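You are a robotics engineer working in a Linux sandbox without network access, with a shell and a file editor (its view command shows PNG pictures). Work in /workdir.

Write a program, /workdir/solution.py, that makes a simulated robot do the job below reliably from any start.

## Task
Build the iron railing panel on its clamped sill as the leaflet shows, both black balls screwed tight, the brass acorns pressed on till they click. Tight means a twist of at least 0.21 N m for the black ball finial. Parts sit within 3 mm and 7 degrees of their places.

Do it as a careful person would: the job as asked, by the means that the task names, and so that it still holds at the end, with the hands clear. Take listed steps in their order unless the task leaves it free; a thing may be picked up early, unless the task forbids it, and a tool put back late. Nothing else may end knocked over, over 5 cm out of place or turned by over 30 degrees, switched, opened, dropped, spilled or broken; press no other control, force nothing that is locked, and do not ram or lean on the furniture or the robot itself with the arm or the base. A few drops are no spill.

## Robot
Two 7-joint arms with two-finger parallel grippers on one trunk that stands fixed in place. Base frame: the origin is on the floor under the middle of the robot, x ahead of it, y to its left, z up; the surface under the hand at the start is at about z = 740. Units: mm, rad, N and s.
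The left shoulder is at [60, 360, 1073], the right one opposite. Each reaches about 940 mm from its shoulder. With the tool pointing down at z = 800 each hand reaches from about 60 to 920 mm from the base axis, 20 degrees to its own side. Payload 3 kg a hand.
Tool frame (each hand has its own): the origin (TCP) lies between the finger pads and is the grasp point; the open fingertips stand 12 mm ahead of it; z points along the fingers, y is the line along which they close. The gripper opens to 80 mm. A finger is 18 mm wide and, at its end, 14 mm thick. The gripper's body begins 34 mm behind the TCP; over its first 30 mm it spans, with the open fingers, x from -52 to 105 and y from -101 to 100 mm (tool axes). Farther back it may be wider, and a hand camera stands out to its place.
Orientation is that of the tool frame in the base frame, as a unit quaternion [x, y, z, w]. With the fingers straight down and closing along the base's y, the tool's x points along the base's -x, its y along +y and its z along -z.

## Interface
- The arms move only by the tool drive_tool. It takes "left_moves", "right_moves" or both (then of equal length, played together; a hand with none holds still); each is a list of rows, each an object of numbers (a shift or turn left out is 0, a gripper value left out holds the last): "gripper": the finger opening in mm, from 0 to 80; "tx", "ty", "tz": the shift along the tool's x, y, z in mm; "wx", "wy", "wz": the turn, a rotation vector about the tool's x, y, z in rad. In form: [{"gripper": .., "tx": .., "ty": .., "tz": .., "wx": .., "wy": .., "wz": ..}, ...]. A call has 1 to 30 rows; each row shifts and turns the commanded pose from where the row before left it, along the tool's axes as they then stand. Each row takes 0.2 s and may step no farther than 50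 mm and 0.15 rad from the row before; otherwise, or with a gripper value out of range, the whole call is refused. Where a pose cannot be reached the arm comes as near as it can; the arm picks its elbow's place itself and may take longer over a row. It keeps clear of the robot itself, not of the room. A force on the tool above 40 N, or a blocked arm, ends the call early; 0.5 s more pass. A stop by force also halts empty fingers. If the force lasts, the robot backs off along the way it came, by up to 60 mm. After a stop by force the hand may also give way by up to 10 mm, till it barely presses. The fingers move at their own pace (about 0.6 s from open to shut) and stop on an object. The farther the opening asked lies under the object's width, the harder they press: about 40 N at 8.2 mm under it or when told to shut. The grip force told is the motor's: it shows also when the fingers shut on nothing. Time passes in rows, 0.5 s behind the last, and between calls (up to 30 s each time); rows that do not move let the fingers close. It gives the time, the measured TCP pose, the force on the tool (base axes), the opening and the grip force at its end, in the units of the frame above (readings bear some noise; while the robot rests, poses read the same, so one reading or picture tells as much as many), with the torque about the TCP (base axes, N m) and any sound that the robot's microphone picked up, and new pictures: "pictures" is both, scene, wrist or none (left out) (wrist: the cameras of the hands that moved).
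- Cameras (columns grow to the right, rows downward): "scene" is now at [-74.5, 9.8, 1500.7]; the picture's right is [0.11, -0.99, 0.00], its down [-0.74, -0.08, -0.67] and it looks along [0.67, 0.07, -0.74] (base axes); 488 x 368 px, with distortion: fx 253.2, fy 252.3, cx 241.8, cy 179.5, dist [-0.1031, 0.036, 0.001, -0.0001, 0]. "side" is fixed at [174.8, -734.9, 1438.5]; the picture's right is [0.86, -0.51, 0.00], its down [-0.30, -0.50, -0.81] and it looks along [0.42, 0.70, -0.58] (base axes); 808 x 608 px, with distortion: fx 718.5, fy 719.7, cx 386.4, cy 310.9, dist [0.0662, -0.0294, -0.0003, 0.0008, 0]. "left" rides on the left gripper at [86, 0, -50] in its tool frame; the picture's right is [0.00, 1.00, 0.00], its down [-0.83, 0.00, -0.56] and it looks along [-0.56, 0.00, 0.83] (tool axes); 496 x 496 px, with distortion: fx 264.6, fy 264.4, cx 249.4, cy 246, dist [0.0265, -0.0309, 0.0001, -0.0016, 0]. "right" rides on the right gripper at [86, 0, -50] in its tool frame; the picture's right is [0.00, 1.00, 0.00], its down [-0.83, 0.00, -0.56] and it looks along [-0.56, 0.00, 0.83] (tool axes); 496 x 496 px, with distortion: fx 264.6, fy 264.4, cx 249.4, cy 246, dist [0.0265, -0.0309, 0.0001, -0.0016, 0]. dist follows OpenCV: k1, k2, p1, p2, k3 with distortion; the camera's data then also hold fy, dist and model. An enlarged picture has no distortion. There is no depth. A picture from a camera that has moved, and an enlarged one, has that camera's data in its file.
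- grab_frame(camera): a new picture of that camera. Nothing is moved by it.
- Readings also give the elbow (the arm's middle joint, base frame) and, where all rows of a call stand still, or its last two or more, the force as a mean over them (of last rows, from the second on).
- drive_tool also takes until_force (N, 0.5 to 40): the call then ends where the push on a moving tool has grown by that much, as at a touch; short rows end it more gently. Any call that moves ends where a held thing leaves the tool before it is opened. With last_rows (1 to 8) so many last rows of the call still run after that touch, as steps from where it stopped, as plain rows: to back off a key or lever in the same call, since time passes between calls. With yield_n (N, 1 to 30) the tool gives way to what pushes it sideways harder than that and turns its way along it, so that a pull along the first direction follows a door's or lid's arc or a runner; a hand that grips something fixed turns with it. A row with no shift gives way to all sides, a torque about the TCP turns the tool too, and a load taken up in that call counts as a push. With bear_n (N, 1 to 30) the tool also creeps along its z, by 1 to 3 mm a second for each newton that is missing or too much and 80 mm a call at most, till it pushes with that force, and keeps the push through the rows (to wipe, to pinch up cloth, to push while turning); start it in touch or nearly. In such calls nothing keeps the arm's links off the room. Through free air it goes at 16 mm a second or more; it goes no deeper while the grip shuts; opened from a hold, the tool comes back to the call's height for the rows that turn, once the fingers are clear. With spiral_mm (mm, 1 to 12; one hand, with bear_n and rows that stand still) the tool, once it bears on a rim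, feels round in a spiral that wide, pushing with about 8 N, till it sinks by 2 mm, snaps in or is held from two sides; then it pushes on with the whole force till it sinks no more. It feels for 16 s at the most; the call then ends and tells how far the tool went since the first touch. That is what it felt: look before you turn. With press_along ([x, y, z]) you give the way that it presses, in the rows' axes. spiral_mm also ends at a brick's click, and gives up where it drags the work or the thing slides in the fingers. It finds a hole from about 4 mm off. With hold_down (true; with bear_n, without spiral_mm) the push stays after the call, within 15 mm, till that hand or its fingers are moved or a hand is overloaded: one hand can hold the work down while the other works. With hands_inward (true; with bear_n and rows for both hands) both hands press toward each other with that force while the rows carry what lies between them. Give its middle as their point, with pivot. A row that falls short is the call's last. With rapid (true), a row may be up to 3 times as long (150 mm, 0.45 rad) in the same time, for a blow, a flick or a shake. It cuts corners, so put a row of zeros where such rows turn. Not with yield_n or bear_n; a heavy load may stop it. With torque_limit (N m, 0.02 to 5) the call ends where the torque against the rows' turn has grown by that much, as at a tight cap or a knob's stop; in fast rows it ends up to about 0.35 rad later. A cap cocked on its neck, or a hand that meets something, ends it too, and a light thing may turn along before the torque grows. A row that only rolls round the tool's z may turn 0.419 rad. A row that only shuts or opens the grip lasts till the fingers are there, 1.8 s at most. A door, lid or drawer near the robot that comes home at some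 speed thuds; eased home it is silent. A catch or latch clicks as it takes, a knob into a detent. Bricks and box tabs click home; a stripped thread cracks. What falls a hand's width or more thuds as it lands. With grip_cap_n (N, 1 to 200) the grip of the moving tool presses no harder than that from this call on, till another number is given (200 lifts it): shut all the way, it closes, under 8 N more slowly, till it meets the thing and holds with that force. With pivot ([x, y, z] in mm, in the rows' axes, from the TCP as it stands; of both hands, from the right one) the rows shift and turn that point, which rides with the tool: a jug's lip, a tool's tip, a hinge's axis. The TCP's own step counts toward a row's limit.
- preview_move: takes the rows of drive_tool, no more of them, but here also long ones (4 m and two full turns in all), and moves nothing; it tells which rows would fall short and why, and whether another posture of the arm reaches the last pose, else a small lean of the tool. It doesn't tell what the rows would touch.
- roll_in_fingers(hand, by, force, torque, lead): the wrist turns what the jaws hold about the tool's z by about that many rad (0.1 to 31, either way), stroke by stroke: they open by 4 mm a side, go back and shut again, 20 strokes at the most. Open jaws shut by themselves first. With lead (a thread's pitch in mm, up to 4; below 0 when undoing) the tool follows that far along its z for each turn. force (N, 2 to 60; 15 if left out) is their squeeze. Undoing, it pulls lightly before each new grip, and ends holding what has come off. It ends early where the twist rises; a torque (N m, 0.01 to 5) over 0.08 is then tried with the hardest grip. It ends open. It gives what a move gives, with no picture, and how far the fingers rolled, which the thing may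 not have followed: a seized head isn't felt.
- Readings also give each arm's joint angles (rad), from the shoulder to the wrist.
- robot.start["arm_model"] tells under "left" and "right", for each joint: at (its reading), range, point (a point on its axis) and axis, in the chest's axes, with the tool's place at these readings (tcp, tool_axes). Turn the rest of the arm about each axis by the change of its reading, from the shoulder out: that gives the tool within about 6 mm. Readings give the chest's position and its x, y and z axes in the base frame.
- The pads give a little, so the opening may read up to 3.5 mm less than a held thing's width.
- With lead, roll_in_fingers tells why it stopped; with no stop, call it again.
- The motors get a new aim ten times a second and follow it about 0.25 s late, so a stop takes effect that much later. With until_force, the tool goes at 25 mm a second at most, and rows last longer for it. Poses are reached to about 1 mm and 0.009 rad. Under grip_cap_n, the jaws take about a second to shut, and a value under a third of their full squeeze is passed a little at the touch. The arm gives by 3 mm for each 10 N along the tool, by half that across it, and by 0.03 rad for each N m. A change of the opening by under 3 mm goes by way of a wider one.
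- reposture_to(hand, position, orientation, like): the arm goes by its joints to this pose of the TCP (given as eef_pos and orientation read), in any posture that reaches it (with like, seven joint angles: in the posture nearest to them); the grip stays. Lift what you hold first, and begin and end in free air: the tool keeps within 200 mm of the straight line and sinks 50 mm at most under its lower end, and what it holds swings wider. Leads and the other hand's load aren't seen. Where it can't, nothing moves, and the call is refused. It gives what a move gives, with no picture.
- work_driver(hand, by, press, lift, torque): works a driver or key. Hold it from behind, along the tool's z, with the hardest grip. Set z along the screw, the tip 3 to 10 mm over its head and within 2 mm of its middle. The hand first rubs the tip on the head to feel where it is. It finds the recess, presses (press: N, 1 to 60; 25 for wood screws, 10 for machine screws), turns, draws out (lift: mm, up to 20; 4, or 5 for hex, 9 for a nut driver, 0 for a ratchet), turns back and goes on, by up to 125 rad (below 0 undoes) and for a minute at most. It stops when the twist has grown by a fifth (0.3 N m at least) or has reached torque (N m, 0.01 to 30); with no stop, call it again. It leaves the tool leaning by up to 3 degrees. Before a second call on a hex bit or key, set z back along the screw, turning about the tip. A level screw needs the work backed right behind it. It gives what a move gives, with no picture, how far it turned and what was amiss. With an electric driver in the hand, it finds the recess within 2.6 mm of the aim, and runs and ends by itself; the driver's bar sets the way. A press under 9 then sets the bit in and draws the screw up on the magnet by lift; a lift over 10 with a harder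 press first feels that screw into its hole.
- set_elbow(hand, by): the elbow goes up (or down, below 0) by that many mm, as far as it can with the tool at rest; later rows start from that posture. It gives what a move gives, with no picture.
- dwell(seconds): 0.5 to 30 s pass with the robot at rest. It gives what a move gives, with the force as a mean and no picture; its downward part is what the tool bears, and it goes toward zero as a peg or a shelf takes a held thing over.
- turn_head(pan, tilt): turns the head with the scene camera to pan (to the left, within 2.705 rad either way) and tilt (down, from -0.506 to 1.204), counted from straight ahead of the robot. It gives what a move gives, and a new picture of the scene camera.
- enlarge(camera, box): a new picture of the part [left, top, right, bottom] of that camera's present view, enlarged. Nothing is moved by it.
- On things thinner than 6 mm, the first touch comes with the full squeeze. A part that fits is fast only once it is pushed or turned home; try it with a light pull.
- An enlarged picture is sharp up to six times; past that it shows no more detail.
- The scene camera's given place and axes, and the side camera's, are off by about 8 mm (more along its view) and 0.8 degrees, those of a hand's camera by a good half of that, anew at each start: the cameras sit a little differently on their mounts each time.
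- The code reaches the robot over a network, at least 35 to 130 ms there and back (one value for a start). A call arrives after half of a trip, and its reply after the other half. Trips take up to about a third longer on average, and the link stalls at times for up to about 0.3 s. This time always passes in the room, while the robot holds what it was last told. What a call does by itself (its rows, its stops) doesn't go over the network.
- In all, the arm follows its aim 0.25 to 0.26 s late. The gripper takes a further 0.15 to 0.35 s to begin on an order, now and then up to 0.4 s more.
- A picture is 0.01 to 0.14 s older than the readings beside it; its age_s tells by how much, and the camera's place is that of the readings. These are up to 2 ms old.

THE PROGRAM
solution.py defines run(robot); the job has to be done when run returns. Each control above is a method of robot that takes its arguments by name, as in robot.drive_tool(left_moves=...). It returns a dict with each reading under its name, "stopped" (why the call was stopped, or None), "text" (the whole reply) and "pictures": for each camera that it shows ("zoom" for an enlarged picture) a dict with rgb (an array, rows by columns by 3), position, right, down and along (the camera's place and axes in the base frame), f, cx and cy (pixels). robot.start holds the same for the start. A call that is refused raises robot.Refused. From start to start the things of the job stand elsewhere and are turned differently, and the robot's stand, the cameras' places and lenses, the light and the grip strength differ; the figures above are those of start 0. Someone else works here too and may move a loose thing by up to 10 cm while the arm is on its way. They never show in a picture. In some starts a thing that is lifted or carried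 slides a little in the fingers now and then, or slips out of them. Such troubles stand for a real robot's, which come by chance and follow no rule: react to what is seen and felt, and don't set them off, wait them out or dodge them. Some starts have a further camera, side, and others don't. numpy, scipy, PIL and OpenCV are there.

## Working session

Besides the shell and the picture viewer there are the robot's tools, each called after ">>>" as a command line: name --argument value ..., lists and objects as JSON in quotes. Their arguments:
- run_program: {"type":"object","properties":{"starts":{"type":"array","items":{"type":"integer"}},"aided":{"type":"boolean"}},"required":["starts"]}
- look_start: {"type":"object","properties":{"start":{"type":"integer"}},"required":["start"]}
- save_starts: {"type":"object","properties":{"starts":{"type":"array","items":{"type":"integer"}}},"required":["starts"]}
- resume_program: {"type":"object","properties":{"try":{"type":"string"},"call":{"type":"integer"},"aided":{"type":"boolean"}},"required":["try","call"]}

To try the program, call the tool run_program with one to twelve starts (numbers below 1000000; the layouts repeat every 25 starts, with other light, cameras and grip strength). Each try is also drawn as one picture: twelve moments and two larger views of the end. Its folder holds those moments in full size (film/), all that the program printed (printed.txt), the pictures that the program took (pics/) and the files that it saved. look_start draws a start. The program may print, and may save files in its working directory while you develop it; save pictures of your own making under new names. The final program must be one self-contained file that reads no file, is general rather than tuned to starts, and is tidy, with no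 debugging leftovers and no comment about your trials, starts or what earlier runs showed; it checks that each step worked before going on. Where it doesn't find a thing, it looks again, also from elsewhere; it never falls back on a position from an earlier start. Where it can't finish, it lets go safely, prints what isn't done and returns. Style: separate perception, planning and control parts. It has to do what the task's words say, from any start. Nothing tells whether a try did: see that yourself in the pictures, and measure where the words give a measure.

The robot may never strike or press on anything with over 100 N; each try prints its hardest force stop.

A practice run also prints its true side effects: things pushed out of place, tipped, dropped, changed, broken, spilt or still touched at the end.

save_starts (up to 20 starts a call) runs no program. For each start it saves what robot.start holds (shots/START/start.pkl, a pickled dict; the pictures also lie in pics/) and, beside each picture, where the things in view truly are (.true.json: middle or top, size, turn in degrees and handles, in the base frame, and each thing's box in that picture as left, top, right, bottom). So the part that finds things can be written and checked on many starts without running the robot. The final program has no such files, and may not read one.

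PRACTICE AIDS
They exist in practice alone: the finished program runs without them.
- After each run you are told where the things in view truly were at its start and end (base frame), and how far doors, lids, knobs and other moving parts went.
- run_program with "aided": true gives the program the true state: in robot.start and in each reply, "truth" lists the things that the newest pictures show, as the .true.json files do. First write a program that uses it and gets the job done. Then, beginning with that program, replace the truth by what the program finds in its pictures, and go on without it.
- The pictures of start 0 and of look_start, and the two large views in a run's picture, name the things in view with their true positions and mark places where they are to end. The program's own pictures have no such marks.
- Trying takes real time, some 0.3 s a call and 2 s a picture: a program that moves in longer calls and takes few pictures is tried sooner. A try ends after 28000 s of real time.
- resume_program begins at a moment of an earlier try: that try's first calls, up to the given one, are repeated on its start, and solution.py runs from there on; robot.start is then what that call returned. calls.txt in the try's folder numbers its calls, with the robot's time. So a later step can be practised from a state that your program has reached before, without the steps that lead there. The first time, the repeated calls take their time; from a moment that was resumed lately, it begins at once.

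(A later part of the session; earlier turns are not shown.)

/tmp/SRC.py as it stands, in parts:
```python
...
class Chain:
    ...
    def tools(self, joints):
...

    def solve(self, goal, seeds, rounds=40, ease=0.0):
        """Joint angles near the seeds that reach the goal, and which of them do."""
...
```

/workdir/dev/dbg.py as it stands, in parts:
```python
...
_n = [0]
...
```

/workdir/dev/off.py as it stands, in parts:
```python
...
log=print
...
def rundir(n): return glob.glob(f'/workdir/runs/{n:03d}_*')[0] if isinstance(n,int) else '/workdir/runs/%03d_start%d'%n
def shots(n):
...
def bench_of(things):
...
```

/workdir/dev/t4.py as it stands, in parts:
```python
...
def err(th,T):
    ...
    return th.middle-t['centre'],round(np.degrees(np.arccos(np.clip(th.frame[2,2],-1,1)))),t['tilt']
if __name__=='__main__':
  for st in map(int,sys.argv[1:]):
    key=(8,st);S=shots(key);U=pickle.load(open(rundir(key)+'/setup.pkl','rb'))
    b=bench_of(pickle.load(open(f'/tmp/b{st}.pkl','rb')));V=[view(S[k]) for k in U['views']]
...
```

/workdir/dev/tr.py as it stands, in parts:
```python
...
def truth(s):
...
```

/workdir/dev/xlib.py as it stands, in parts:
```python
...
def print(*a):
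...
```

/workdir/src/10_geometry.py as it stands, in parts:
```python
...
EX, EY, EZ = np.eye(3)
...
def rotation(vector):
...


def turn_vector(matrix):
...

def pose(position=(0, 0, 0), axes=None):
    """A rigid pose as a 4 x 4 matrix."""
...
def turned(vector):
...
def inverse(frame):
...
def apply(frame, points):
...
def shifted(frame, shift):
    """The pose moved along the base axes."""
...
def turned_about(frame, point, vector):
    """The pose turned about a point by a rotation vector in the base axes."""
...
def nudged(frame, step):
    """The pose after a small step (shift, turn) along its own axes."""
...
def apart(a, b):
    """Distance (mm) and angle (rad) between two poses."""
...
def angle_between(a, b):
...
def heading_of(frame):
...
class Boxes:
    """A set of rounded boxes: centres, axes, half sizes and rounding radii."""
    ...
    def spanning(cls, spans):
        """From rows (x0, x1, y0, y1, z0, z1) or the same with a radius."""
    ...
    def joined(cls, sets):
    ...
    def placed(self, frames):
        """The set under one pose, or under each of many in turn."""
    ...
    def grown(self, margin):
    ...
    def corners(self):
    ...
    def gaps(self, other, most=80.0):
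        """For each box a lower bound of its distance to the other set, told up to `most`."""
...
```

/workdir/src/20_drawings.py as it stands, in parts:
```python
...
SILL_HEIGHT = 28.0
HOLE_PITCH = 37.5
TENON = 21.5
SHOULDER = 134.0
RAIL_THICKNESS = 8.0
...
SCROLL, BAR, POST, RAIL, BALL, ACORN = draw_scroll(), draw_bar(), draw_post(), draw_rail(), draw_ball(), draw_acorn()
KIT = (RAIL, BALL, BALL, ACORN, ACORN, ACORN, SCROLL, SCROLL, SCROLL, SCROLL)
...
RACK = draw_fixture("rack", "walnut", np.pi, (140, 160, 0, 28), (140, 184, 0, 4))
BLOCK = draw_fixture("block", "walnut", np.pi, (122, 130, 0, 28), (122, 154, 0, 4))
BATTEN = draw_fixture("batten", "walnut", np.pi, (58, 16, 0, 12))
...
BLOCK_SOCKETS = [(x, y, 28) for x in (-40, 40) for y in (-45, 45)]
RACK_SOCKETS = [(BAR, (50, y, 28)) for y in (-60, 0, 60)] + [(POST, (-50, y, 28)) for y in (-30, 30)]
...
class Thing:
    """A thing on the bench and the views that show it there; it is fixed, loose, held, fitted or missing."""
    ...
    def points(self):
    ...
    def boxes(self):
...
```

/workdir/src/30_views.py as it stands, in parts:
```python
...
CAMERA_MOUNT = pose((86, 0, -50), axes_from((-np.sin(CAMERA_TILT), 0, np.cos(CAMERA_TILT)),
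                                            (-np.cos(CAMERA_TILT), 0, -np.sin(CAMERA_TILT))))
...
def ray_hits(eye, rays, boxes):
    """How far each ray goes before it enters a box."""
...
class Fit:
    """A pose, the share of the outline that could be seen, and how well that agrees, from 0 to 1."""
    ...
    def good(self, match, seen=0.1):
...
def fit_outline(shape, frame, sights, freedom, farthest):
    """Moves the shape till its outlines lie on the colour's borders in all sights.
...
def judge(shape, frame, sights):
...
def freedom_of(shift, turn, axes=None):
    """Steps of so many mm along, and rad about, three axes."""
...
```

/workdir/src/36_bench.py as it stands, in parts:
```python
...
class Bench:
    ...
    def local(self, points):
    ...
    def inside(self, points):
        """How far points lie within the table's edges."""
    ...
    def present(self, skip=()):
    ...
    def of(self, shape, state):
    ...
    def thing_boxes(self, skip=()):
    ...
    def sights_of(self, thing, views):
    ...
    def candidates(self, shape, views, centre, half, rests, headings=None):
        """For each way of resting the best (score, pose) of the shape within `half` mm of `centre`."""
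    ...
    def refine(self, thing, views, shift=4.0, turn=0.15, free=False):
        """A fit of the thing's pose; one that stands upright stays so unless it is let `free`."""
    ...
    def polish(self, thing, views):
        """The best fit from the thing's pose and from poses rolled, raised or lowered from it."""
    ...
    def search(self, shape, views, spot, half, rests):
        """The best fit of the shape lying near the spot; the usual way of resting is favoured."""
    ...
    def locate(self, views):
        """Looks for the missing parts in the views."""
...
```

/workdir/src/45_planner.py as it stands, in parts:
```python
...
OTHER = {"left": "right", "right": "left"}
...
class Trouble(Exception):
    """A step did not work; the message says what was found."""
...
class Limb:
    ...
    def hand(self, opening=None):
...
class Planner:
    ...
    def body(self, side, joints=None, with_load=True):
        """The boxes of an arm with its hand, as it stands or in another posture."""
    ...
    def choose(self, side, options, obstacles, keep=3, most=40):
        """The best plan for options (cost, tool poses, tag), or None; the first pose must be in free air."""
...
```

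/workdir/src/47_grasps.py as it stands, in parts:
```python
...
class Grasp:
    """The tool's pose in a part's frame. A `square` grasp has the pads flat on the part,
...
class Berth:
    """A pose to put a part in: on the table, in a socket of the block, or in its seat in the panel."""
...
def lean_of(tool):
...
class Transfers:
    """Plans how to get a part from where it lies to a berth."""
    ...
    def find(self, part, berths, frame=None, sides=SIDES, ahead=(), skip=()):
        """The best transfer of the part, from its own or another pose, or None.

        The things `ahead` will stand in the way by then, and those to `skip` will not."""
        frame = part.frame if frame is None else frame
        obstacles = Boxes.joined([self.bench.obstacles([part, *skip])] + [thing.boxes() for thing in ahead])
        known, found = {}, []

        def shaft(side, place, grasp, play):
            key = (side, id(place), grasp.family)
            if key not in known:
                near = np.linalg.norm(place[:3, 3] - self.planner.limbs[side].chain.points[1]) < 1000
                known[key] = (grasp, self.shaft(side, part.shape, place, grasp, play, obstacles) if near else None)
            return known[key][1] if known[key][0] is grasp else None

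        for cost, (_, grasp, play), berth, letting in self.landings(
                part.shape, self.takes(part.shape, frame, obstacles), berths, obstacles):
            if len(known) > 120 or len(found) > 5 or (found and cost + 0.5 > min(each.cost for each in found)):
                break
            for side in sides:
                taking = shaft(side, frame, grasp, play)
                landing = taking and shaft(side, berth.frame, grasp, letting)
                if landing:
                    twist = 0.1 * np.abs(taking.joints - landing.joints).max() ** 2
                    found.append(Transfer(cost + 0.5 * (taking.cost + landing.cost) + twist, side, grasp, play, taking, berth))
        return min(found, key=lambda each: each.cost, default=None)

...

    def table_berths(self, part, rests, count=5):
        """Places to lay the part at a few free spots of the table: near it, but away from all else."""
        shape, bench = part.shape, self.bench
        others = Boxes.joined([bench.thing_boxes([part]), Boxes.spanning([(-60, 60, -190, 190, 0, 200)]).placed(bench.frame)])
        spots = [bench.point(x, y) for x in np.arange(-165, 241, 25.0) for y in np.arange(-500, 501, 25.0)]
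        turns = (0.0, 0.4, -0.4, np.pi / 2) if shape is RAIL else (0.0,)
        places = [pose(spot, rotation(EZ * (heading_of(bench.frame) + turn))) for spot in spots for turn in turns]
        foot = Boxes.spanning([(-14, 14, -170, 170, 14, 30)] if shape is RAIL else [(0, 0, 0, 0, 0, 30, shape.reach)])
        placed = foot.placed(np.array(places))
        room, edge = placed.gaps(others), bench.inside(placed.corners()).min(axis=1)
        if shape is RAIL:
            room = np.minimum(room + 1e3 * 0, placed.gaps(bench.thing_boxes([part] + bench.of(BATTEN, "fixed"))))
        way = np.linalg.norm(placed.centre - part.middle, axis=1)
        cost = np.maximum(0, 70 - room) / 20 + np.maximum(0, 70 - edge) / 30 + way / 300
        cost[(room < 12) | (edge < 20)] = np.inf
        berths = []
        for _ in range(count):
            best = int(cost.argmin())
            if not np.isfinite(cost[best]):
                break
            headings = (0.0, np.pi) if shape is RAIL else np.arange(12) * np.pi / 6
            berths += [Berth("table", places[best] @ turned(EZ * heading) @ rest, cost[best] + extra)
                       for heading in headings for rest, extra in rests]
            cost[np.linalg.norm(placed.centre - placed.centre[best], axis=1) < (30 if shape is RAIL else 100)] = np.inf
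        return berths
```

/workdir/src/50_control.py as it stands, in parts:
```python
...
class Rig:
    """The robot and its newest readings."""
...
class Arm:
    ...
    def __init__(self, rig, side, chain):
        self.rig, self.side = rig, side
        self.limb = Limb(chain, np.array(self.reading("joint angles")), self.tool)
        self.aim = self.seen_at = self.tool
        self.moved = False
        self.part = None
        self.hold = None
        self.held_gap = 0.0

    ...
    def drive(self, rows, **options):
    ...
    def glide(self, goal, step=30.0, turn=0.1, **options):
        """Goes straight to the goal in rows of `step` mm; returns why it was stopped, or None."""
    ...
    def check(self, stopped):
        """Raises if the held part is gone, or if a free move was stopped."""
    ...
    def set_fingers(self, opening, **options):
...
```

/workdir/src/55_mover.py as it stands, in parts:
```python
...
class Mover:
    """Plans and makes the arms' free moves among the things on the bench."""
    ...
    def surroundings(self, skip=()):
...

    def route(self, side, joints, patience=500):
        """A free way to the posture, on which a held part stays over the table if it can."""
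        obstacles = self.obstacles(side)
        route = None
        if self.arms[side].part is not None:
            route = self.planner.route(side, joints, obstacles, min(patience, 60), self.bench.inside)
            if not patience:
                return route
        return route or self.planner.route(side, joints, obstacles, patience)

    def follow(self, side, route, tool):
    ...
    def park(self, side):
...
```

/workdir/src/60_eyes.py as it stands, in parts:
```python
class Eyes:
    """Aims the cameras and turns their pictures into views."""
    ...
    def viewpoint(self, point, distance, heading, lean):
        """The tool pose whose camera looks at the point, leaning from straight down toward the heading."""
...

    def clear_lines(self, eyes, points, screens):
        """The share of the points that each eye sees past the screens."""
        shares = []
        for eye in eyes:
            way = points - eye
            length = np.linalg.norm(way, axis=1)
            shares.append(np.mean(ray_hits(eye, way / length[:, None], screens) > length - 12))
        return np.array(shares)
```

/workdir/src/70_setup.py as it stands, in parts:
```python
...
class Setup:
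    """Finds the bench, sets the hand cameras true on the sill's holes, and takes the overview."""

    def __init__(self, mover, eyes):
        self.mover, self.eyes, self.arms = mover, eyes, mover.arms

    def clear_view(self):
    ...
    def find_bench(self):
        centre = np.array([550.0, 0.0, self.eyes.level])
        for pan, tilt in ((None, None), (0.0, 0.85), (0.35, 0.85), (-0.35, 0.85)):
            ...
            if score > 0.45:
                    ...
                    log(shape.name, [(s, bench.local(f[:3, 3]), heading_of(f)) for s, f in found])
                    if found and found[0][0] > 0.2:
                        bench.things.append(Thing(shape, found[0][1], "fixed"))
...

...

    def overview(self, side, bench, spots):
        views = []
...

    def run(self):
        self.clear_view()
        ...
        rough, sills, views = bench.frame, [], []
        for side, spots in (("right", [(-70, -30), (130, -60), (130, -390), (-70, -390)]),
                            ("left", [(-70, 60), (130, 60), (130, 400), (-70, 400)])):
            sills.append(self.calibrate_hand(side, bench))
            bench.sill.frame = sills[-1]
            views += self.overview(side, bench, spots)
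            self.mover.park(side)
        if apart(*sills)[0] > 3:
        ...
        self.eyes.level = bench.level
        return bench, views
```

```bash
cd /workdir; python3 - <<'E'
s=open('src/47_grasps.py').read()
a=s.index("    def table_berths(")
s=s[:a]+'''    def table_berths(self, part, count=4):
        """Places to lay the part at a few free spots of the table: near it, but away from all else."""
        shape, bench = part.shape, self.bench
        turns = (0.0, np.pi / 2) if shape is RAIL else (0.0,)
        places = np.array([bench.frame @ pose((x, y, 0), rotation(EZ * turn)) for turn in turns
                           for x in np.arange(-165, 241, 25.0) for y in np.arange(-500, 501, 25.0)])
        foot = Boxes.spanning([(0, 0, -155, 155, 0, 30, 14) if shape is RAIL else (0, 0, 0, 0, 0, 30, shape.reach)])
        feet = foot.placed(places)
        panel = Boxes.spanning([(-100, 100, -200, 200, 0, 200)]).placed(bench.frame)
        room = feet.gaps(Boxes.joined([bench.thing_boxes([part]), panel]))
        battens = bench.of(BATTEN, "fixed")
        if shape is RAIL and len(battens) == 2:
            across = np.all([feet.gaps(batten.boxes()) < -25 for batten in battens], axis=0)
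            room[across] = feet.gaps(bench.thing_boxes([part] + battens))[across]
            places[across, 2, 3] += battens[0].shape.points[:, 2].max()
        edge = bench.inside(feet.corners()).min(axis=1)
        cost = (np.maximum(0, 60 - room) / 25 + np.maximum(0, 70 - edge) / 30
                + np.linalg.norm(feet.centre - part.middle, axis=1) / 300)
        cost[(room < 12) | (edge < 20)] = np.inf
        berths = []
        while len(berths) < count and np.isfinite(cost.min()):
            best = int(cost.argmin())
            headings = (0.0, np.pi) if shape is RAIL else np.arange(12) * np.pi / 6
            berths.append([Berth("table", places[best] @ turned(EZ * heading), cost[best]) for heading in headings])
            cost[np.linalg.norm(feet.centre - feet.centre[best], axis=1) < 90] = np.inf
        return berths
'''
open('src/47_grasps.py','w').write(s)

s=open('src/60_eyes.py').read()
a=s.index("    def clear_lines(")
s=s[:a].rstrip()+'''


class Lookout:
    """Takes the hands' cameras to where they can find and measure the parts."""

    def __init__(self, mover, eyes):
        self.mover, self.eyes, self.arms = mover, eyes, mover.arms

    @property
    def bench(self):
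        return self.mover.bench

    def free_sides(self, point):
        """The empty hands, the nearer one first."""
        return sorted((side for side, arm in self.arms.items() if arm.part is None),
                      key=lambda side: np.linalg.norm(point - self.arms[side].limb.chain.points[1]))

    def overview(self, point, sides=None):
        """A wide view down on this point of the table, as a list that is empty if no hand gets there."""
        options = [(abs(lean - 0.1) * 3 + abs(heading) + (distance - 380) / 60,
                    [self.eyes.viewpoint(point, distance, heading, lean)], None)
                   for lean in (0.1, 0.3, 0.5, -0.1) for heading in (0, 0.6, -0.6) for distance in (380, 440)]
        for side in sides or self.free_sides(point):
            self.arms[side].open_wide()
            plan = self.mover.planner.choose(side, options, self.mover.surroundings(), keep=2)
            if plan is not None:
                self.mover.go(side, plan)
                return [self.eyes.take(side, point, 270)]
        return []

    def clearness(self, eye, thing, screens, backdrops):
        """How much of the thing an eye would see, and against a ground of another colour."""
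        way = thing.points[::max(1, len(thing.shape.points) // 24)] - eye
        if thing.shape in (BAR, POST):
            way = apply(thing.frame, [(0, 0, z) for z in range(-20, 150, 10)]) - eye
        length = np.linalg.norm(way, axis=1)
        rays = way / length[:, None]
        ground = eye + rays * ((eye[2] - self.bench.level) / np.maximum(-rays[:, 2], 1e-3))[:, None]
        clean = (ray_hits(eye, rays, backdrops) > 1e5) & (self.bench.inside(ground) > 0)
        return float(np.mean((ray_hits(eye, rays, screens) > length - 6) * (0.3 + 0.7 * clean)))

    def close_up(self, thing, earlier=(), beside=None):
        """A close view of the thing from another direction than the earlier views, as a list of one or none.

        With `beside`, the boxes that the other arm needs for its work, that arm is not disturbed."""
        point, reach = thing.middle, thing.shape.reach
        others = self.bench.present([thing])
        backdrops = Boxes.joined(t.boxes() for t in others if t.shape.colour == thing.shape.colour)
        screens = Boxes.joined([t.boxes() for t in others] + ([beside] if beside else []))
        obstacles = Boxes.joined([self.mover.surroundings()] + ([beside.grown(8)] if beside else []))
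        nearest = max(150.0, 1.45 * reach)
        options = []
        for heading, lean in itertools.product(np.arange(-6, 6) * np.pi / 6, (0.9, 1.1, 0.6) if beside else (0.35, 0.65)):
            for farther in (0, 50, 120):
                tool = self.eyes.viewpoint(point, nearest + farther, heading, lean)
                eye = apply(tool, CAMERA_MOUNT[:3, 3])
                alike = max((np.cos(angle_between(point - eye, point - view.eye)) ** 2 for view in earlier), default=0)
                options.append((5 * (1 - self.clearness(eye, thing, screens, backdrops)) + 3 * alike ** 2
                                + farther / 100 + 0.15 * abs(heading), [tool], None))
        for side in self.free_sides(point):
            self.arms[side].open_wide()
            plan = self.mover.planner.choose(side, options, obstacles)
            if plan is not None and self.mover.try_go(side, plan, first=beside is None):
                return [self.eyes.take(side, point, reach + 22)]
        return []

    def inspect(self, part):
        """Measures a part from close by; it counts as missing if it is not there."""
        views, fit = [], Fit(part.frame, 0.0, 0.0)
        for count in range(3):
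            views += self.close_up(part, views)
            if count:
                fit = self.bench.polish(part, views)
                if fit.good(0.8, 0.3) and (part.shape is not RAIL or count > 1):
                    break
        log('inspect', part.shape.name, [v.n for v in views], '%.2f %.2f' % (fit.seen, fit.match), self.bench.local(apply(fit.frame, part.shape.middle)), apart(fit.frame, part.frame))
        part.state = "missing"
        if not fit.good(0.72):
            again = self.bench.search(part.shape, views, part.middle, 30, part.shape.rests)
            log('  again %.2f %.2f' % (again.seen, again.match), self.bench.local(apply(again.frame, part.shape.middle)))
            fit = again if again.match > fit.match + 0.03 else fit
        if fit.good(0.55):
            part.frame, part.views, part.state = fit.frame, views, "loose"
        else:
            self.bench.mistakes.append((part.shape, part.middle))
        return part.state == "loose"

    def still_there(self, part, side):
        """Checks by one more picture that the part lies as it was measured, and refines its pose."""
        view = self.eyes.take(side, part.middle, part.shape.reach + 22)
        fit = self.bench.refine(part, [view], 3.0, 0.05)
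        distance = np.linalg.norm(apply(fit.frame, part.shape.middle) - part.middle)
        log('still there', part.shape.name, view.n, '%.2f %.2f' % (fit.seen, fit.match), '%.1f' % distance)
        if fit.seen > 0.15 and (fit.match < 0.5 or distance > 3):
            return False
        part.views.append(view)
        part.frame = self.bench.refine(part, part.views, 2.0, 0.05).frame
        return True

    def take_stock(self, views):
        """Notes which loose parts these views no longer show in their places, and looks for all that miss."""
        for part in [thing for thing in self.bench.things if thing.state == "loose"]:
            fit = judge(part.shape, part.frame, self.bench.sights_of(part, views))
            if fit.seen > 0.2 and fit.match < 0.45:
                log('gone', part.shape.name, self.bench.local(part.middle), fit.seen, fit.match)
                part.state = "missing"
        self.bench.locate(views)

    def survey(self, near=None):
        """Looks for the missing parts, first round a point and then over the whole table."""
        spots = [self.bench.point(x, y) for x, y in OVERVIEW_SPOTS]
        views = []
        if near is not None:
            x, y, _ = self.bench.local(near)
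            for ahead, aside in ((-30, -70), (70, 70)):
                views += self.overview(self.bench.point(np.clip(x + ahead, -110, 200), np.clip(y + aside, -450, 450)))
            self.take_stock(views)
        if near is None or any(thing.state == "missing" for thing in self.bench.things):
            for spot in spots:
                views += self.overview(spot)
            self.take_stock(views)

    def measure_held(self, arm, beside):
        """Measures how the part sits in the fingers, with this hand's camera and the other one."""
        part = arm.part
        part.frame = arm.tool @ inverse(arm.grasp.hold)
        camera = self.eyes.camera(arm.side)
        views = [self.eyes.take(arm.side, part.middle, part.shape.reach + 18)]
        tool = arm.seen_at
        views += self.close_up(part, views, beside)
        arm.check(None)
        sights = self.bench.sights_of(part, views)
        freedom = freedom_of((4, 1, 4), (0.04, 0.12, 0.04), tool[:3, :3])
        start = tool @ inverse(arm.grasp.hold)
        fit = fit_outline(part.shape, start, sights, freedom, 4.0)
        for slide, swivel in itertools.product((0, 8), (0.15, -0.15, 0.35, -0.35, 0)):
            if not fit.good(0.75):
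                moved = shifted(turned_about(start, tool[:3, 3], swivel * tool[:3, 1]), -EZ * slide)
                fit = max(fit, fit_outline(part.shape, moved, sights, freedom, 6.0), key=lambda each: each.match)
        log('held', part.shape.name, [v.n for v in views], '%.2f %.2f' % (fit.seen, fit.match), 'slide', tool[:3, :3].T @ (apply(fit.frame, arm.grasp.hold[:3, 3]) - tool[:3, 3]), 'turn', tool[:3, :3].T @ turn_vector(fit.frame[:3, :3] @ start[:3, :3].T) * 1000)
        if fit.good(0.5):
            arm.grasp.hold = inverse(fit.frame) @ tool
        return fit.good(0.5)
'''
s=s.replace("        camera = self.eyes.camera(arm.side)\n","")
s="OVERVIEW_SPOTS = ((-70, -390), (130, -390), (130, -60), (-70, -30), (-70, 60), (130, 60), (130, 400), (-70, 400))\n\n\n"+s
open('src/60_eyes.py','w').write(s)

s=open('src/55_mover.py').read()
a=s.index("    def go(");b=s.index("    def route(")
s=s[:a]+'''    def try_go(self, side, plan, first=True):
        """Travels to the plan's first pose if there is a way; if this arm comes `first`, the other makes room."""
        ahead = [plan.joints]
        for tool in plan.tools[1:]:
            ahead.append(self.arms[side].limb.chain.solve(tool, ahead[-1])[0][0])
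        if first and self.planner.room(side, np.array(ahead), self.planner.body(OTHER[side])).min() < 35:
            self.park(OTHER[side])
        route = self.route(side, plan.joints, patience=0 if first else 100)
        if route is None and first:
            self.park(OTHER[side])
            route = self.route(side, plan.joints)
        if route is not None:
            self.follow(side, route, plan.tools[0])
        return route is not None

    def go(self, side, plan):
        if not self.try_go(side, plan):
            raise Trouble(f"no free way for the {side} arm")

'''+s[b:]
open('src/55_mover.py','w').write(s)

s=open('src/50_control.py').read()
s=s.replace('''        self.hold = None
''','''        self.grasp = None
''')
s+='''
    def open_wide(self):
        if self.gap < 70:
            self.set_fingers(80)

    def note_load(self):
        """Tells the planner what hangs in the hand."""
        self.limb.load = (Boxes.spanning([]) if self.part is None
                          else self.part.shape.boxes.placed(inverse(self.grasp.hold)))

    def lower(self, goal, force, beyond=3.0, step=4.0):
        """Goes down through the goal till it touches; returns how far over the goal it ended."""
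        self.glide(shifted(goal, -EZ * beyond), step, until_force=force)
        self.check(None)
        return self.tool[2, 3] - goal[2, 3]

    def rise(self, height, **options):
        return self.glide(shifted(self.aim, EZ * height), 12.0, **options)
'''
open('src/50_control.py','w').write(s)

s=open('src/70_setup.py').read()
a=s.index("    def overview(");b=s.index("    def run(")
s=s[:a]+'''    def place_fixtures(self, bench, views):
        for thing in bench.things[1:]:
            fit = bench.refine(thing, views, 25.0)
            log(thing.shape.name, bench.local(fit.frame[:3, 3]), heading_of(fit.frame), fit.seen, fit.match)
            if fit.good(0.3, 0.02):
                thing.frame = fit.frame
        for shape, spot in ((BLOCK, (20, -335)), (BATTEN, (-140, -110)), (BATTEN, (-140, 110))):
            for _, frame in bench.candidates(shape, views, bench.point(*spot), 50, shape.rests, [heading_of(bench.frame)]):
                fit = bench.refine(Thing(shape, frame, "fixed"), views, 4.0, 0.02)
                log(shape.name, bench.local(fit.frame[:3, 3]), heading_of(fit.frame), fit.seen, fit.match)
                if fit.good(0.35):
                    bench.things.append(Thing(shape, fit.frame, "fixed"))

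    def place_parts(self, bench, views):
        rack = bench.of(RACK, "fixed")[0].frame
        uprights = [Thing(shape, rack @ pose(socket)) for shape, socket in RACK_SOCKETS]
        bench.things += uprights + [Thing(shape, np.eye(4), "missing") for shape in KIT]
        for part in uprights:
            part.frame = bench.refine(part, views, 3.0, 0.02).frame
        self.lookout.take_stock(views)

'''+s[b:]
s=s.replace('''        for side, spots in (("right", [(-70, -30), (130, -60), (130, -390), (-70, -390)]),
                            ("left", [(-70, 60), (130, 60), (130, 400), (-70, 400)])):
''','''        for side in ("right", "left"):
''')
s=s.replace('''            views += self.overview(side, bench, spots)
''','''            for x, y in sorted(OVERVIEW_SPOTS, key=lambda spot: abs(spot[1])):
                if (y > 0) == (side == "left"):
                    views += self.lookout.overview(bench.point(x, y), [side])
''')
s=s.replace('''        return bench, views
''','''        self.place_fixtures(bench, views)
        self.place_parts(bench, views)
        self.mover.unseen = Boxes.spanning([])
        return bench
''')
s=s.replace('''    def __init__(self, mover, eyes):
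        self.mover, self.eyes, self.arms = mover, eyes, mover.arms
''','''    def __init__(self, mover, eyes, lookout):
        self.mover, self.eyes, self.lookout, self.arms = mover, eyes, lookout, mover.arms
''')
s=s.replace("found[0][0] > 0.2:","found[0][0] > 0.12:")
open('src/70_setup.py','w').write(s)
E
cat > src/75_hands.py <<'E'
# ======================================================================
# The job: taking, putting down and fitting a part
# ======================================================================

class Hands:
    """The hands' work on one part at a time."""

    def __init__(self, mover, lookout, transfers):
        self.mover, self.lookout, self.transfers = mover, lookout, transfers
        self.arms, self.bench = mover.arms, mover.bench

    def take(self, part, transfer):
        """Grips the part and lifts it into free air."""
        arm, grasp = self.arms[transfer.side], transfer.grasp
        self.mover.go(arm.side, transfer.taking)
        if not self.lookout.still_there(part, arm.side):
            part.views = []
            raise Trouble(f"the {part.shape.name} is no longer where it was")
        part.views = []
        tool = part.frame @ grasp.hold
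        height = transfer.taking.tools[0][2, 3] - tool[2, 3]
        arm.set_fingers(min(80.0, grasp.width + 2 * transfer.play))
        arm.check(arm.glide(shifted(tool, EZ * height)))
        short = arm.lower(tool, 5.0, beyond=0.0, step=5.0)
        if short < 2.5:
            arm.set_fingers(0)
        log('grip', part.shape.name, arm.side, 'short %.1f gap %.1f of %.1f' % (short, arm.gap, grasp.width), arm.force, 'lean %.2f' % lean_of(tool))
        if short >= 2.5 or not -4.0 < arm.gap - grasp.width < (2.5 if grasp.square else 5.0) and (grasp.square or arm.gap < 6):
            arm.set_fingers(min(80.0, grasp.width + 2 * transfer.play))
            arm.rise(height - short)
            raise Trouble(f"the fingers did not close on the {part.shape.name} as they should")
        arm.part, arm.held_gap, part.state = part, arm.gap, "held"
        arm.grasp = Grasp(self.centred(inverse(part.frame) @ arm.tool, grasp.hold), grasp.width, square=grasp.square)
        arm.note_load()
        arm.check(arm.rise(height))

    @staticmethod
    def centred(hold, planned):
        """The hold once the pads have drawn the part into the middle between them and turned it flat."""
        offset = inverse(planned) @ hold
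        return nudged(planned, np.r_[offset[:3, 3] * (1, 0, 1), turn_vector(offset[:3, :3]) * (0, 1, 0)])

    def bring(self, arm, berths):
        """Carries the held part over one of the berths; returns the plan and that berth, or None."""
        landing = self.transfers.landing(arm.side, arm.part, arm.grasp, berths)
        if landing is not None:
            self.mover.go(arm.side, landing[0])
        return landing

    def work_space(self, arm, plan):
        """The boxes that the arm needs on its way down."""
        low = arm.limb.chain.solve(plan.tools[-1], arm.limb.joints)[0][0]
        return self.mover.planner.body(arm.side, np.linspace(arm.limb.joints, low, 3), with_load=False)

    def line_up(self, arm, berths):
        """Brings the held part over a berth and measures it there; returns the plan and the berth."""
        for _ in range(3):
            landing = self.bring(arm, berths)
            if landing is None:
                break
            plan, berth = landing
            before = arm.grasp.hold
            if not self.lookout.measure_held(arm, self.work_space(arm, plan)):
                raise Trouble(f"the {arm.part.shape.name} could not be made out in the fingers")
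            arm.note_load()
            distance, angle = apart(before, arm.grasp.hold)
            if distance < 2.5 and angle < 0.06:
                goal = berth.frame @ arm.grasp.hold
                arm.check(arm.glide(shifted(goal, EZ * (plan.tools[0][2, 3] - plan.tools[1][2, 3]))))
                return landing
        raise Trouble(f"the {arm.part.shape.name} cannot be put in as it is held")

    def let_go(self, arm, plan, frame, state):
        """Opens the fingers round the part, which is to stay in this pose, and rises into free air."""
        part = arm.part
        arm.set_fingers(min(80.0, arm.grasp.width + 2 * plan.tag))
        part.frame, part.state, part.views = frame, state, []
        arm.part = None
        arm.note_load()
        arm.check(arm.rise(plan.tools[0][2, 3] - arm.aim[2, 3]))

    def set_down(self, arm, berths):
        """Lays the held part on the table."""
        landing = self.bring(arm, berths)
        if landing is None:
            raise Trouble(f"there is no place to lay the {arm.part.shape.name} down")
        plan, berth = landing
        short = arm.lower(plan.tools[1], 3.0, beyond=4.0, step=3.0)
        log('set down', arm.part.shape.name, self.bench.local(berth.frame[:3, 3]), 'short %.1f' % short)
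        self.let_go(arm, plan, berth.frame, "loose")

    def feel_in(self, arm, force, spiral):
        arm.drive([{}, {}], bear_n=force, spiral_mm=spiral, press_along=(-arm.tool[2, :3]).tolist())
        arm.aim = arm.tool
        arm.check(None)

    def insert(self, arm, berths):
        """Puts the held part's tenon into a hole; returns the berth."""
        for _ in range(3):
            plan, berth = self.line_up(arm, berths)
            goal = berth.frame @ arm.grasp.hold
            short = arm.lower(goal, 8.0, step=3.0)
            log('insert', arm.part.shape.name, self.bench.local(berth.frame[:3, 3]), 'short %.1f' % short, arm.force, 'lean %.2f' % lean_of(goal))
            if 2.0 < short < TENON + 3:
                self.feel_in(arm, 12.0, 5.0)
                short = arm.tool[2, 3] - goal[2, 3]
                log('  spiral short %.1f' % short, arm.force, arm.tool[:3, 3] - goal[:3, 3])
            if short <= 2.0:
                self.let_go(arm, plan, berth.frame, "fitted" if berth.kind == "seat" else "loose")
                return berth
            arm.check(arm.rise(plan.tools[0][2, 3] - arm.aim[2, 3]))
        raise Trouble(f"the {arm.part.shape.name} did not go into its hole")
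E
cat > src/80_job.py <<'E'
# ======================================================================
# The job: the leaflet's steps
# ======================================================================

@dataclass(eq=False)
class Seat:
    """A part's place in the panel, and the part once it is there."""
    shape: Shape
    frame: np.ndarray
    part: Thing = None

    def berths(self):
        turns = np.arange(0, 2 * np.pi - 1e-3, self.shape.period or np.pi / 8)
        frames = [self.frame @ turned(EZ * turn) for turn in turns]
        if self.shape is RAIL:
            frames += [frame @ turned(EY * np.pi) for frame in frames]
        return [Berth("seat", frame, seat=self) for frame in frames]


def panel_seats(sill):
    """The seats in the leaflet's order."""
    top = SILL_HEIGHT + SHOULDER
    steps = ((SCROLL, (-3, -1, 1, 3), SILL_HEIGHT), (BAR, (-2, 0, 2), SILL_HEIGHT), (POST, (-4, 4), SILL_HEIGHT),
             (RAIL, (0,), top + RAIL_THICKNESS / 2), (BALL, (-4, 4), top + RAIL_THICKNESS),
             (ACORN, (-2, 0, 2), top + RAIL_THICKNESS))
    return [Seat(shape, sill @ pose((0, HOLE_PITCH * hole, height))) for shape, holes, height in steps for hole in holes]


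class Job:
    """Builds the panel step by step."""

    def __init__(self, robot):
        self.rig = Rig(robot)
        self.arms = self.rig.arms
        self.mover = Mover(self.rig)
        self.eyes = Eyes(self.rig, self.mover)
        self.lookout = Lookout(self.mover, self.eyes)
        self.bench = self.transfers = self.hands = None
        self.seats = []

    def set_up(self, bench):
        self.bench = bench
        self.transfers = Transfers(self.mover.planner, bench)
        self.hands = Hands(self.mover, self.lookout, self.transfers)
        self.seats = panel_seats(bench.frame)

    def open_berths(self, shape):
        return [berth for seat in self.seats if seat.shape is shape and seat.part is None for berth in seat.berths()]

    def standing_before(self, shape):
        """What will stand in the panel by the time a part of this shape is fetched."""
        last = max(k for k, seat in enumerate(self.seats) if seat.shape is shape)
        return [Thing(seat.shape, seat.frame) for seat in self.seats[:last] if seat.part is None and seat.shape is not shape]

    def resting_berths(self, part, spots, usual):
        shape = part.shape
        rests = shape.rests[:1] if usual else shape.rests
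        flips = [np.eye(4)] + ([turned(EZ * np.pi)] if shape is SCROLL else [turned(EY * np.pi)] if shape is RAIL else [])
        if shape in (BAR, POST):
            flips = [turned(EZ * k * np.pi / 2) for k in range(4)]
        if shape in (BALL, ACORN):
            flips = [turned(EZ * k * np.pi / 4) for k in range(8)]
        return [Berth("table", spot.frame @ rest @ flip, spot.cost + 1.5 * angle_between(rest[2, :3], shape.rests[0][2, :3]))
                for spot in spots for rest in rests for flip in flips]

    def socket_berths(self, part):
        if part.shape not in (SCROLL, BAR, POST):
            return []
        return [Berth("socket", block.frame @ pose(socket, rotation(EZ * k * np.pi / 2)), 1.0)
                for block in self.bench.of(BLOCK, "fixed") for socket in BLOCK_SOCKETS for k in range(4)
                if part.shape.boxes.placed(block.frame @ pose(socket)).gaps(self.bench.thing_boxes([part, block])).min() > 8]

    def way_round(self, part):
        """A transfer to a place from which the part can go to its seat, or else to an easier place."""
        shape, ahead = part.shape, self.standing_before(part.shape)
        seats = self.open_berths(shape)
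        fallback = None
        for spots in self.transfers.table_berths(part) if shape not in (BAR, POST) else ():
            berths = self.resting_berths(part, spots, usual=True)
            for _ in range(3):
                transfer = self.transfers.find(part, berths)
                if transfer is None:
                    break
                if self.transfers.find(part, seats, transfer.berth.frame, ahead=ahead):
                    return transfer
                fallback = fallback or transfer
                berths = [berth for berth in berths if angle_between(berth.frame[:3, 2], transfer.berth.frame[:3, 2]) > 0.8]
        transfer = self.transfers.find(part, self.socket_berths(part)) or fallback
        for spots in self.transfers.table_berths(part) if transfer is None else ():
            transfer = transfer or self.transfers.find(part, self.resting_berths(part, spots, usual=False))
        return transfer

    def carry_out(self, part, transfer):
        log('transfer', part.shape.name, self.bench.local(part.middle), '->', transfer.berth.kind, self.bench.local(transfer.berth.frame[:3, 3]), transfer.side, 'width', transfer.grasp.width, 'cost %.2f' % transfer.cost, 'leans %.2f %.2f' % (lean_of(part.frame @ transfer.grasp.hold), lean_of(transfer.berth.frame @ transfer.grasp.hold)))
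        self.hands.take(part, transfer)
        arm = self.arms[transfer.side]
        if transfer.berth.kind == "table":
            self.hands.set_down(arm, [transfer.berth])
        elif transfer.berth.kind == "socket":
            self.hands.insert(arm, self.socket_berths(part))
        else:
            berth = self.fit(arm, self.open_berths(part.shape))
            berth.seat.part = part

    def fit(self, arm, berths):
        return self.hands.insert(arm, berths)

    def measured(self, part):
        if not part.views and not self.lookout.inspect(part):
            self.lookout.survey(part.middle)
            return False
        return True

    def advance(self, shape):
        """Brings one part of this shape one move nearer to its seat."""
        parts = self.bench.of(shape, "loose")
        if not parts:
            self.lookout.survey()
            return
        seats = self.open_berths(shape)
        for plan in (lambda part: self.transfers.find(part, seats), self.way_round):
            for part in sorted(parts, key=lambda part: abs(self.bench.local(part.middle)[0])):
                if not self.measured(part):
                    return
                transfer = plan(part)
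                if transfer is not None:
                    self.carry_out(part, transfer)
                    return
        raise Trouble(f"no {shape.name} can be taken hold of")

    def make_room(self):
        """Moves the parts that the panel, once it stands, would keep the hands from."""
        for shape in (RAIL, BALL, ACORN):
            for part in self.bench.of(shape, "loose"):
                if self.transfers.find(part, self.open_berths(shape), ahead=self.standing_before(shape)) is None:
                    transfer = self.way_round(part) if self.measured(part) else None
                    if transfer is not None:
                        self.carry_out(part, transfer)
                        self.measured(part)

    def build(self, shapes):
        for shape in shapes:
            for _ in range(14):
                if not self.open_berths(shape):
                    break
                self.advance(shape)
E
cat > dev/e6.py <<'E'
def save_state(job,name='state.pkl'):
    b=job.bench
    pickle.dump(dict(things=[(t.shape.name,t.frame,t.state) for t in b.things],mounts=job.eyes.mounts,offsets=job.eyes.offsets,whites=job.eyes.whites,call=_n[0]),open(name,'wb'))
def run(robot):
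    import traceback
    try:
        job=Job(robot)
        job.set_up(Setup(job.mover,job.eyes,job.lookout).run());save_state(job,'setup.pkl')
        job.make_room();log('room made',_n[0])
        job.build((SCROLL,BAR,POST));log('built',_n[0]);save_state(job)
    except Exception: log(traceback.format_exc())
    log('time',time.time()-_t0,time.process_time())
E
dev/build.sh e6.py
cat > dev/t6.py <<'E'
from off import *
from t4 import err
class Fake:
    Refused=ValueError
def offline_job(st,key=None):
    key=key or (8,st);S=shots(key);U=pickle.load(open(rundir(key)+'/setup.pkl','rb'))
    r=Fake();r.start=tr.start(st%25);job=Job(r)
    for side,a in job.arms.items(): a.limb.joints=S[0]['joints'][side];a.limb.tool=S[0]['tools'][side]
    b=job.mover.bench=bench_of(U['things']);job.mover.unseen=Boxes.spanning([])
    if 'views' in U:
        V=[view(S[k]) for k in U['views']]
        su=Setup(job.mover,job.eyes,job.lookout);su.place_fixtures(b,V);su.place_parts(b,V)
    job.set_up(b);return job
if __name__=='__main__':
  for st in map(int,sys.argv[1:]):
    t0=time.time();job=offline_job(st);b=job.bench;T=tr.truth(st);print('setup',time.time()-t0)
    for p in b.things:
        if p.state=='missing':print('MISSING',p.shape.name)
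        if p.state!='loose':continue
        t0=time.time();t=job.transfers.find(p,job.open_berths(p.shape),ahead=job.standing_before(p.shape));t1=time.time()
        w=t or job.way_round(p)
        print(p.shape.name,b.local(p.middle).round(),*err(p,T),'%.1f %.1f'%(t1-t0,time.time()-t1),w and (w.side,w.berth.kind,b.local(w.berth.frame[:3,3]).round().tolist(),w.grasp.width,w.play,round(w.cost,2),round(lean_of(p.frame@w.grasp.hold),2),round(lean_of(w.berth.frame@w.grasp.hold),2)))
E
python3 dev/t6.py 5 3 > /tmp/a.txt 2>&1 & python3 dev/t6.py 18 24 > /tmp/b.txt 2>&1; wait; cat /tmp/a.txt /tmp/b.txt | grep -v -E '^(leaflet|rack|block|batten|  found)' | sed 's/np.float64//g' | cut -c1-190
```

```text
setup 16.01266312599182
bar [ 39. 274.  95.] [-0.26 -0.85  0.15] 0 0 0.7 0.0 ('left', 'seat', [0.0, -75.0, 28.0], 14, (7.0), (0.43), 0.0, 0.0)
bar [ 39. 335.  95.] [-0.37  0.1   0.15] 0 0 0.7 0.0 ('left', 'seat', [0.0, -75.0, 28.0], 14, (7.0), (0.51), 0.0, 0.0)
bar [ 39. 395.  95.] [-0.14  0.27  0.15] 0 0 0.7 0.0 ('left', 'seat', [0.0, -75.0, 28.0], 14, (7.0), (0.63), 0.0, 0.0)
post [-62. 305.  94.] [-1.18  0.16  0.15] 0 0 0.7 0.0 ('right', 'seat', [0.0, 150.0, 28.0], 16, (7.0), (2.37), 0.0, 0.0)
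post [-62. 365.  94.] [-1.66  0.5   0.15] 0 0 0.7 0.0 ('right', 'seat', [0.0, 150.0, 28.0], 16, (7.0), (2.26), 0.0, 0.0)
rail [-88.  -4.   8.] [-0.55  0.24 -1.36] 33 31 0.2 1.2 ('left', 'table', [-140.0, 25.0, 20.0], (25.65063509461097), (7.0), (5.6), 0.05, 0.22)
ball [-51. 453.  19.] [0.22 1.4  0.15] 0 0 0.3 2.5 ('left', 'table', [-115.0, 500.0, 0.0], 27, (7.0), (7.11), 0.26, 0.26)
ball [134. 236.  19.] [-0.65 -0.34  0.15] 0 0 0.5 0.0 ('right', 'seat', [-0.0, -150.0, 170.0], 27, (7.0), (1.65), 0.0, 0.0)
acorn [ -19. -462.   21.] [-0.83  0.1   0.45] 0 0 1.4 0.0 ('right', 'seat', [0.0, -75.0, 170.0], 28.5, (7.0), (0.83), 0.0, 0.0)
acorn [ 127. -343.   21.] [0.49 0.42 0.45] 0 0 1.3 0.0 ('right', 'seat', [0.0, -75.0, 170.0], 28.5, (7.0), (0.7), 0.0, 0.0)
acorn [ -28. -220.   21.] [-0.49  0.15  0.45] 0 0 1.3 2.9 ('left', 'table', [-140.0, -300.0, 0.0], 28.5, (7.0), (2.17), 0.0, 0.0)
scroll [  69. -155.    7.] [-0.95 -0.27 -0.72] 91 91 0.1 0.9 ('right', 'table', [210.0, -425.0, 8.0], 16, (7.0), (2.84), 0.02, 0.0)
scroll [ 78. -56.   7.] [-0.55 -0.08 -0.65] 91 91 0.1 0.8 ('right', 'table', [210.0, -425.0, 8.0], 16, (7.0), (3.03), 0.02, 0.0)
scroll [-193. -194.    7.] [-0.81  0.89 -0.95] 89 91 0.4 0.0 ('left', 'seat', [-0.0, -112.0, 28.0], 52, (7.0), (3.71), 0.25, 1.31)
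scroll [-130. -440.    7.] [-0.97  0.42 -0.43] 91 91 0.1 1.3 ('right', 'table', [-140.0, -475.0, 8.0], 52, (7.0), (8.23), 0.04, 0.0)
setup 18.974284172058105
bar [ 40. 275.  95.] [ 0.29 -0.44 -0.12] 0 0 0.9 0.0 ('left', 'seat', [-0.0, -75.0, 28.0], 14, (7.0), (0.39), 0.0, 0.0)
bar [ 40. 335.  95.] [ 0.25 -0.3  -0.12] 0 0 0.7 0.0 ('left', 'seat', [-0.0, -75.0, 28.0], 14, (7.0), (0.44), 0.0, 0.0)
bar [ 40. 395.  95.] [ 0.44 -0.28 -0.12] 0 0 1.2 0.0 ('left', 'seat', [-0.0, -75.0, 28.0], 14, (7.0), (0.5), 0.0, 0.0)
post [-60. 305.  94.] [ 0.08 -0.46 -0.12] 0 0 1.0 0.0 ('left', 'seat', [0.0, 150.0, 28.0], 16, (7.0), (0.31), 0.0, 0.0)
post [-60. 365.  94.] [-0.18 -0.23 -0.12] 0 0 0.8 0.0 ('left', 'seat', [0.0, 150.0, 28.0], 16, (7.0), (0.35), 0.0, 0.0)
rail [-102.  -14.   11.] [ 0.55  0.25 -0.64] 3 3 0.2 3.2 ('left', 'table', [-140.0, -25.0, 16.0], 25, (7.0), (2.66), 0.05, 0.0)
ball [174. 334.  19.] [-0.12  0.1  -0.12] 0 0 0.7 0.0 ('left', 'seat', [-0.0, -150.0, 170.0], 27, (7.0), (1.67), 0.0, 0.0)
ball [-199.  212.   19.] [ 0.42 -0.14 -0.12] 0 0 0.7 0.0 ('right', 'seat', [-0.0, -150.0, 170.0], 27, (7.0), (3.32), 0.0, 0.0)
acorn [ -82. -257.   21.] [ 0.59 -0.28  0.18] 0 0 1.8 0.0 ('right', 'seat', [-0.0, -75.0, 170.0], 28.5, (7.0), (1.01), 0.0, 0.0)
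acorn [  97. -331.   21.] [0.17 0.21 0.18] 0 0 0.5 0.0 ('right', 'seat', [-0.0, -75.0, 170.0], 28.5, (7.0), (0.48), 0.0, 0.0)
acorn [-150. -329.   21.] [-0.33  0.53  0.18] 0 0 1.5 0.0 ('left', 'seat', [-0.0, -75.0, 170.0], 28.5, (7.0), (0.77), 0.0, 0.0)
scroll [-46. -98.  22.] [-0.56  0.47  1.77] 76 78 0.3 0.0 ('left', 'seat', [-0.0, -38.0, 28.0], 12, (7.0), (2.61), 0.54, 0.79)
scroll [-213. -135.    8.] [-0.33 -0.12  0.06] 90 92 0.4 0.0 ('left', 'seat', [-0.0, -112.0, 28.0], 52, (7.0), (3.72), 0.79, 0.79)
scroll [-126. -461.    6.] [ 0.42  0.03 -2.49] 89 91 0.2 0.0 ('right', 'seat', [-0.0, 37.0, 28.0], 52, (7.0), (5.83), 0.03, 1.57)
scroll [ 276. -350.    6.] [ 0.23  0.07 -1.84] 91 91 0.1 0.5 ('right', 'table', [256.0, -362.0, 8.0], 16, (7.0), (2.71), 0.03, 0.0)
setup 12.930216550827026
bar [ 40. 275.  95.] [-0.22 -0.61  0.36] 0 0 0.8 0.0 ('left', 'seat', [0.0, -75.0, 28.0], 14, (7.0), (0.38), 0.0, 0.0)
bar [ 41. 335.  95.] [0.42 0.01 0.36] 0 0 0.9 0.0 ('left', 'seat', [0.0, -75.0, 28.0], 14, (7.0), (0.44), 0.0, 0.0)
bar [ 41. 395.  95.] [ 0.19 -0.13  0.36] 0 0 0.7 0.0 ('left', 'seat', [0.0, 0.0, 28.0], 14, (7.0), (0.47), 0.0, 0.0)
post [-60. 305.  94.] [-0.3  -0.38  0.36] 0 0 0.6 0.0 ('left', 'seat', [0.0, -150.0, 28.0], 16, (7.0), (0.48), 0.0, 0.0)
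post [-59. 365.  94.] [ 0.13 -0.35  0.36] 0 0 0.6 0.0 ('left', 'seat', [0.0, 150.0, 28.0], 16, (7.0), (0.41), 0.0, 0.0)
rail [-89.  42.   4.] [-0.41 -0.22  0.11] 1 0 0.2 1.3 None
ball [140. 314.  19.] [-0.93  0.3   0.36] 0 0 0.3 2.4 ('left', 'table', [210.0, 400.0, 0.0], 27, (7.0), (2.01), 0.26, 0.26)
ball [69. 86. 19.] [-0.04 -0.85  0.36] 0 0 0.1 1.1 ('left', 'table', [235.0, 350.0, 0.0], 27, (7.0), (2.12), 0.0, 0.0)
acorn [ -90. -318.   21.] [ 0.14 -0.99  0.66] 0 0 1.2 0.0 ('left', 'seat', [0.0, -75.0, 170.0], 28.5, (7.0), (1.09), 0.0, 0.0)
acorn [-179. -485.   21.] [ 0.4  -0.56  0.66] 0 0 1.4 0.0 ('left', 'seat', [0.0, -75.0, 170.0], 28.5, (7.0), (1.43), 0.0, 0.0)
acorn [-152.  -27.   21.] [-0.07 -0.62  0.66] 0 0 1.2 0.0 ('left', 'seat', [0.0, -75.0, 170.0], 28.5, (7.0), (0.4), 0.0, 0.0)
scroll [ -80. -455.    7.] [ 0.79 -0.66 -0.74] 91 91 0.3 0.0 ('right', 'seat', [0.0, 112.0, 28.0], 52, (7.0), (5.27), 0.03, 1.57)
scroll [ 144. -482.    6.] [ 0.57 -0.15 -1.14] 91 91 0.2 0.0 ('right', 'seat', [0.0, 112.0, 28.0], 52, (7.0), (5.01), 0.03, 1.57)
scroll [ 101. -119.    8.] [0.18 0.15 0.08] 92 91 0.4 0.0 ('right', 'seat', [0.0, 38.0, 28.0], 52, (7.0), (4.45), 0.29, 1.31)
scroll [ 166. -295.    6.] [-0.03  0.06 -1.56] 90 91 0.3 0.0 ('right', 'seat', [0.0, 112.0, 28.0], 52, (7.0), (4.99), 0.01, 1.57)
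setup 51.67368698120117
bar [ 40. 276.  95.] [-0.92  0.6   0.36] 0 0 0.9 0.0 ('left', 'seat', [0.0, -75.0, 28.0], 14, (7.0), (0.49), 0.0, 0.0)
bar [ 41. 335.  95.] [0.1  0.02 0.36] 0 0 0.8 0.0 ('left', 'seat', [0.0, 0.0, 28.0], 14, (7.0), (0.37), 0.0, 0.0)
bar [ 41. 395.  95.] [-0.18  0.05  0.36] 0 0 0.9 0.0 ('left', 'seat', [0.0, 0.0, 28.0], 14, (7.0), (0.41), 0.0, 0.0)
post [-60. 305.  94.] [-0.58 -0.41  0.36] 0 0 0.9 0.0 ('left', 'seat', [0.0, -150.0, 28.0], 16, (7.0), (0.86), 0.0, 0.0)
post [-59. 365.  94.] [-0.38 -0.59  0.36] 0 0 0.9 0.0 ('left', 'seat', [0.0, -150.0, 28.0], 16, (7.0), (0.98), 0.0, 0.0)
rail [-139. -146.   27.] [  -6.19 -111.52   11.72] 34 0 0.7 0.0 ('left', 'seat', [0.0, 0.0, 166.0], 25, (7.0), (2.27), 0.6, 0.0)
ball [-212.   55.   19.] [0.18 0.2  0.36] 0 0 0.8 0.0 ('left', 'seat', [0.0, -150.0, 170.0], 27, (7.0), (0.98), 0.0, 0.0)
ball [140. 204.  19.] [-0.58  0.48  0.36] 0 0 0.7 0.0 ('left', 'seat', [0.0, -150.0, 170.0], 27, (7.0), (8.33), 0.0, 0.0)
acorn [ -23. -480.   21.] [-0.65 -0.27  0.66] 0 0 1.4 0.0 ('right', 'seat', [0.0, 0.0, 170.0], 28.5, (7.0), (1.12), 0.0, 0.0)
acorn [ -60. -194.   21.] [-0.35 -0.2   0.66] 0 0 1.0 2.4 ('right', 'table', [185.0, -375.0, 0.0], 28.5, (7.0), (1.78), 0.0, 0.0)
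acorn [  86. -168.   21.] [0.21 0.46 0.66] 0 0 1.4 2.6 ('right', 'table', [185.0, -375.0, 0.0], 28.5, (7.0), (1.73), 0.0, 0.0)
MISSING scroll
scroll [-129. -512.    8.] [0.25 0.34 0.26] 88 91 0.5 0.0 ('right', 'seat', [0.0, 113.0, 28.0], 52, (7.0), (4.75), 0.23, 1.31)
scroll [-202. -115.    8.] [-0.1   0.61 -0.  ] 90 91 0.5 0.0 ('left', 'seat', [0.0, -113.0, 28.0], 52, (3.5), (4.64), 0.26, 1.31)
scroll [135. -27.   6.] [ 0.46  0.83 -1.6 ] 90 91 0.1 0.8 None
```

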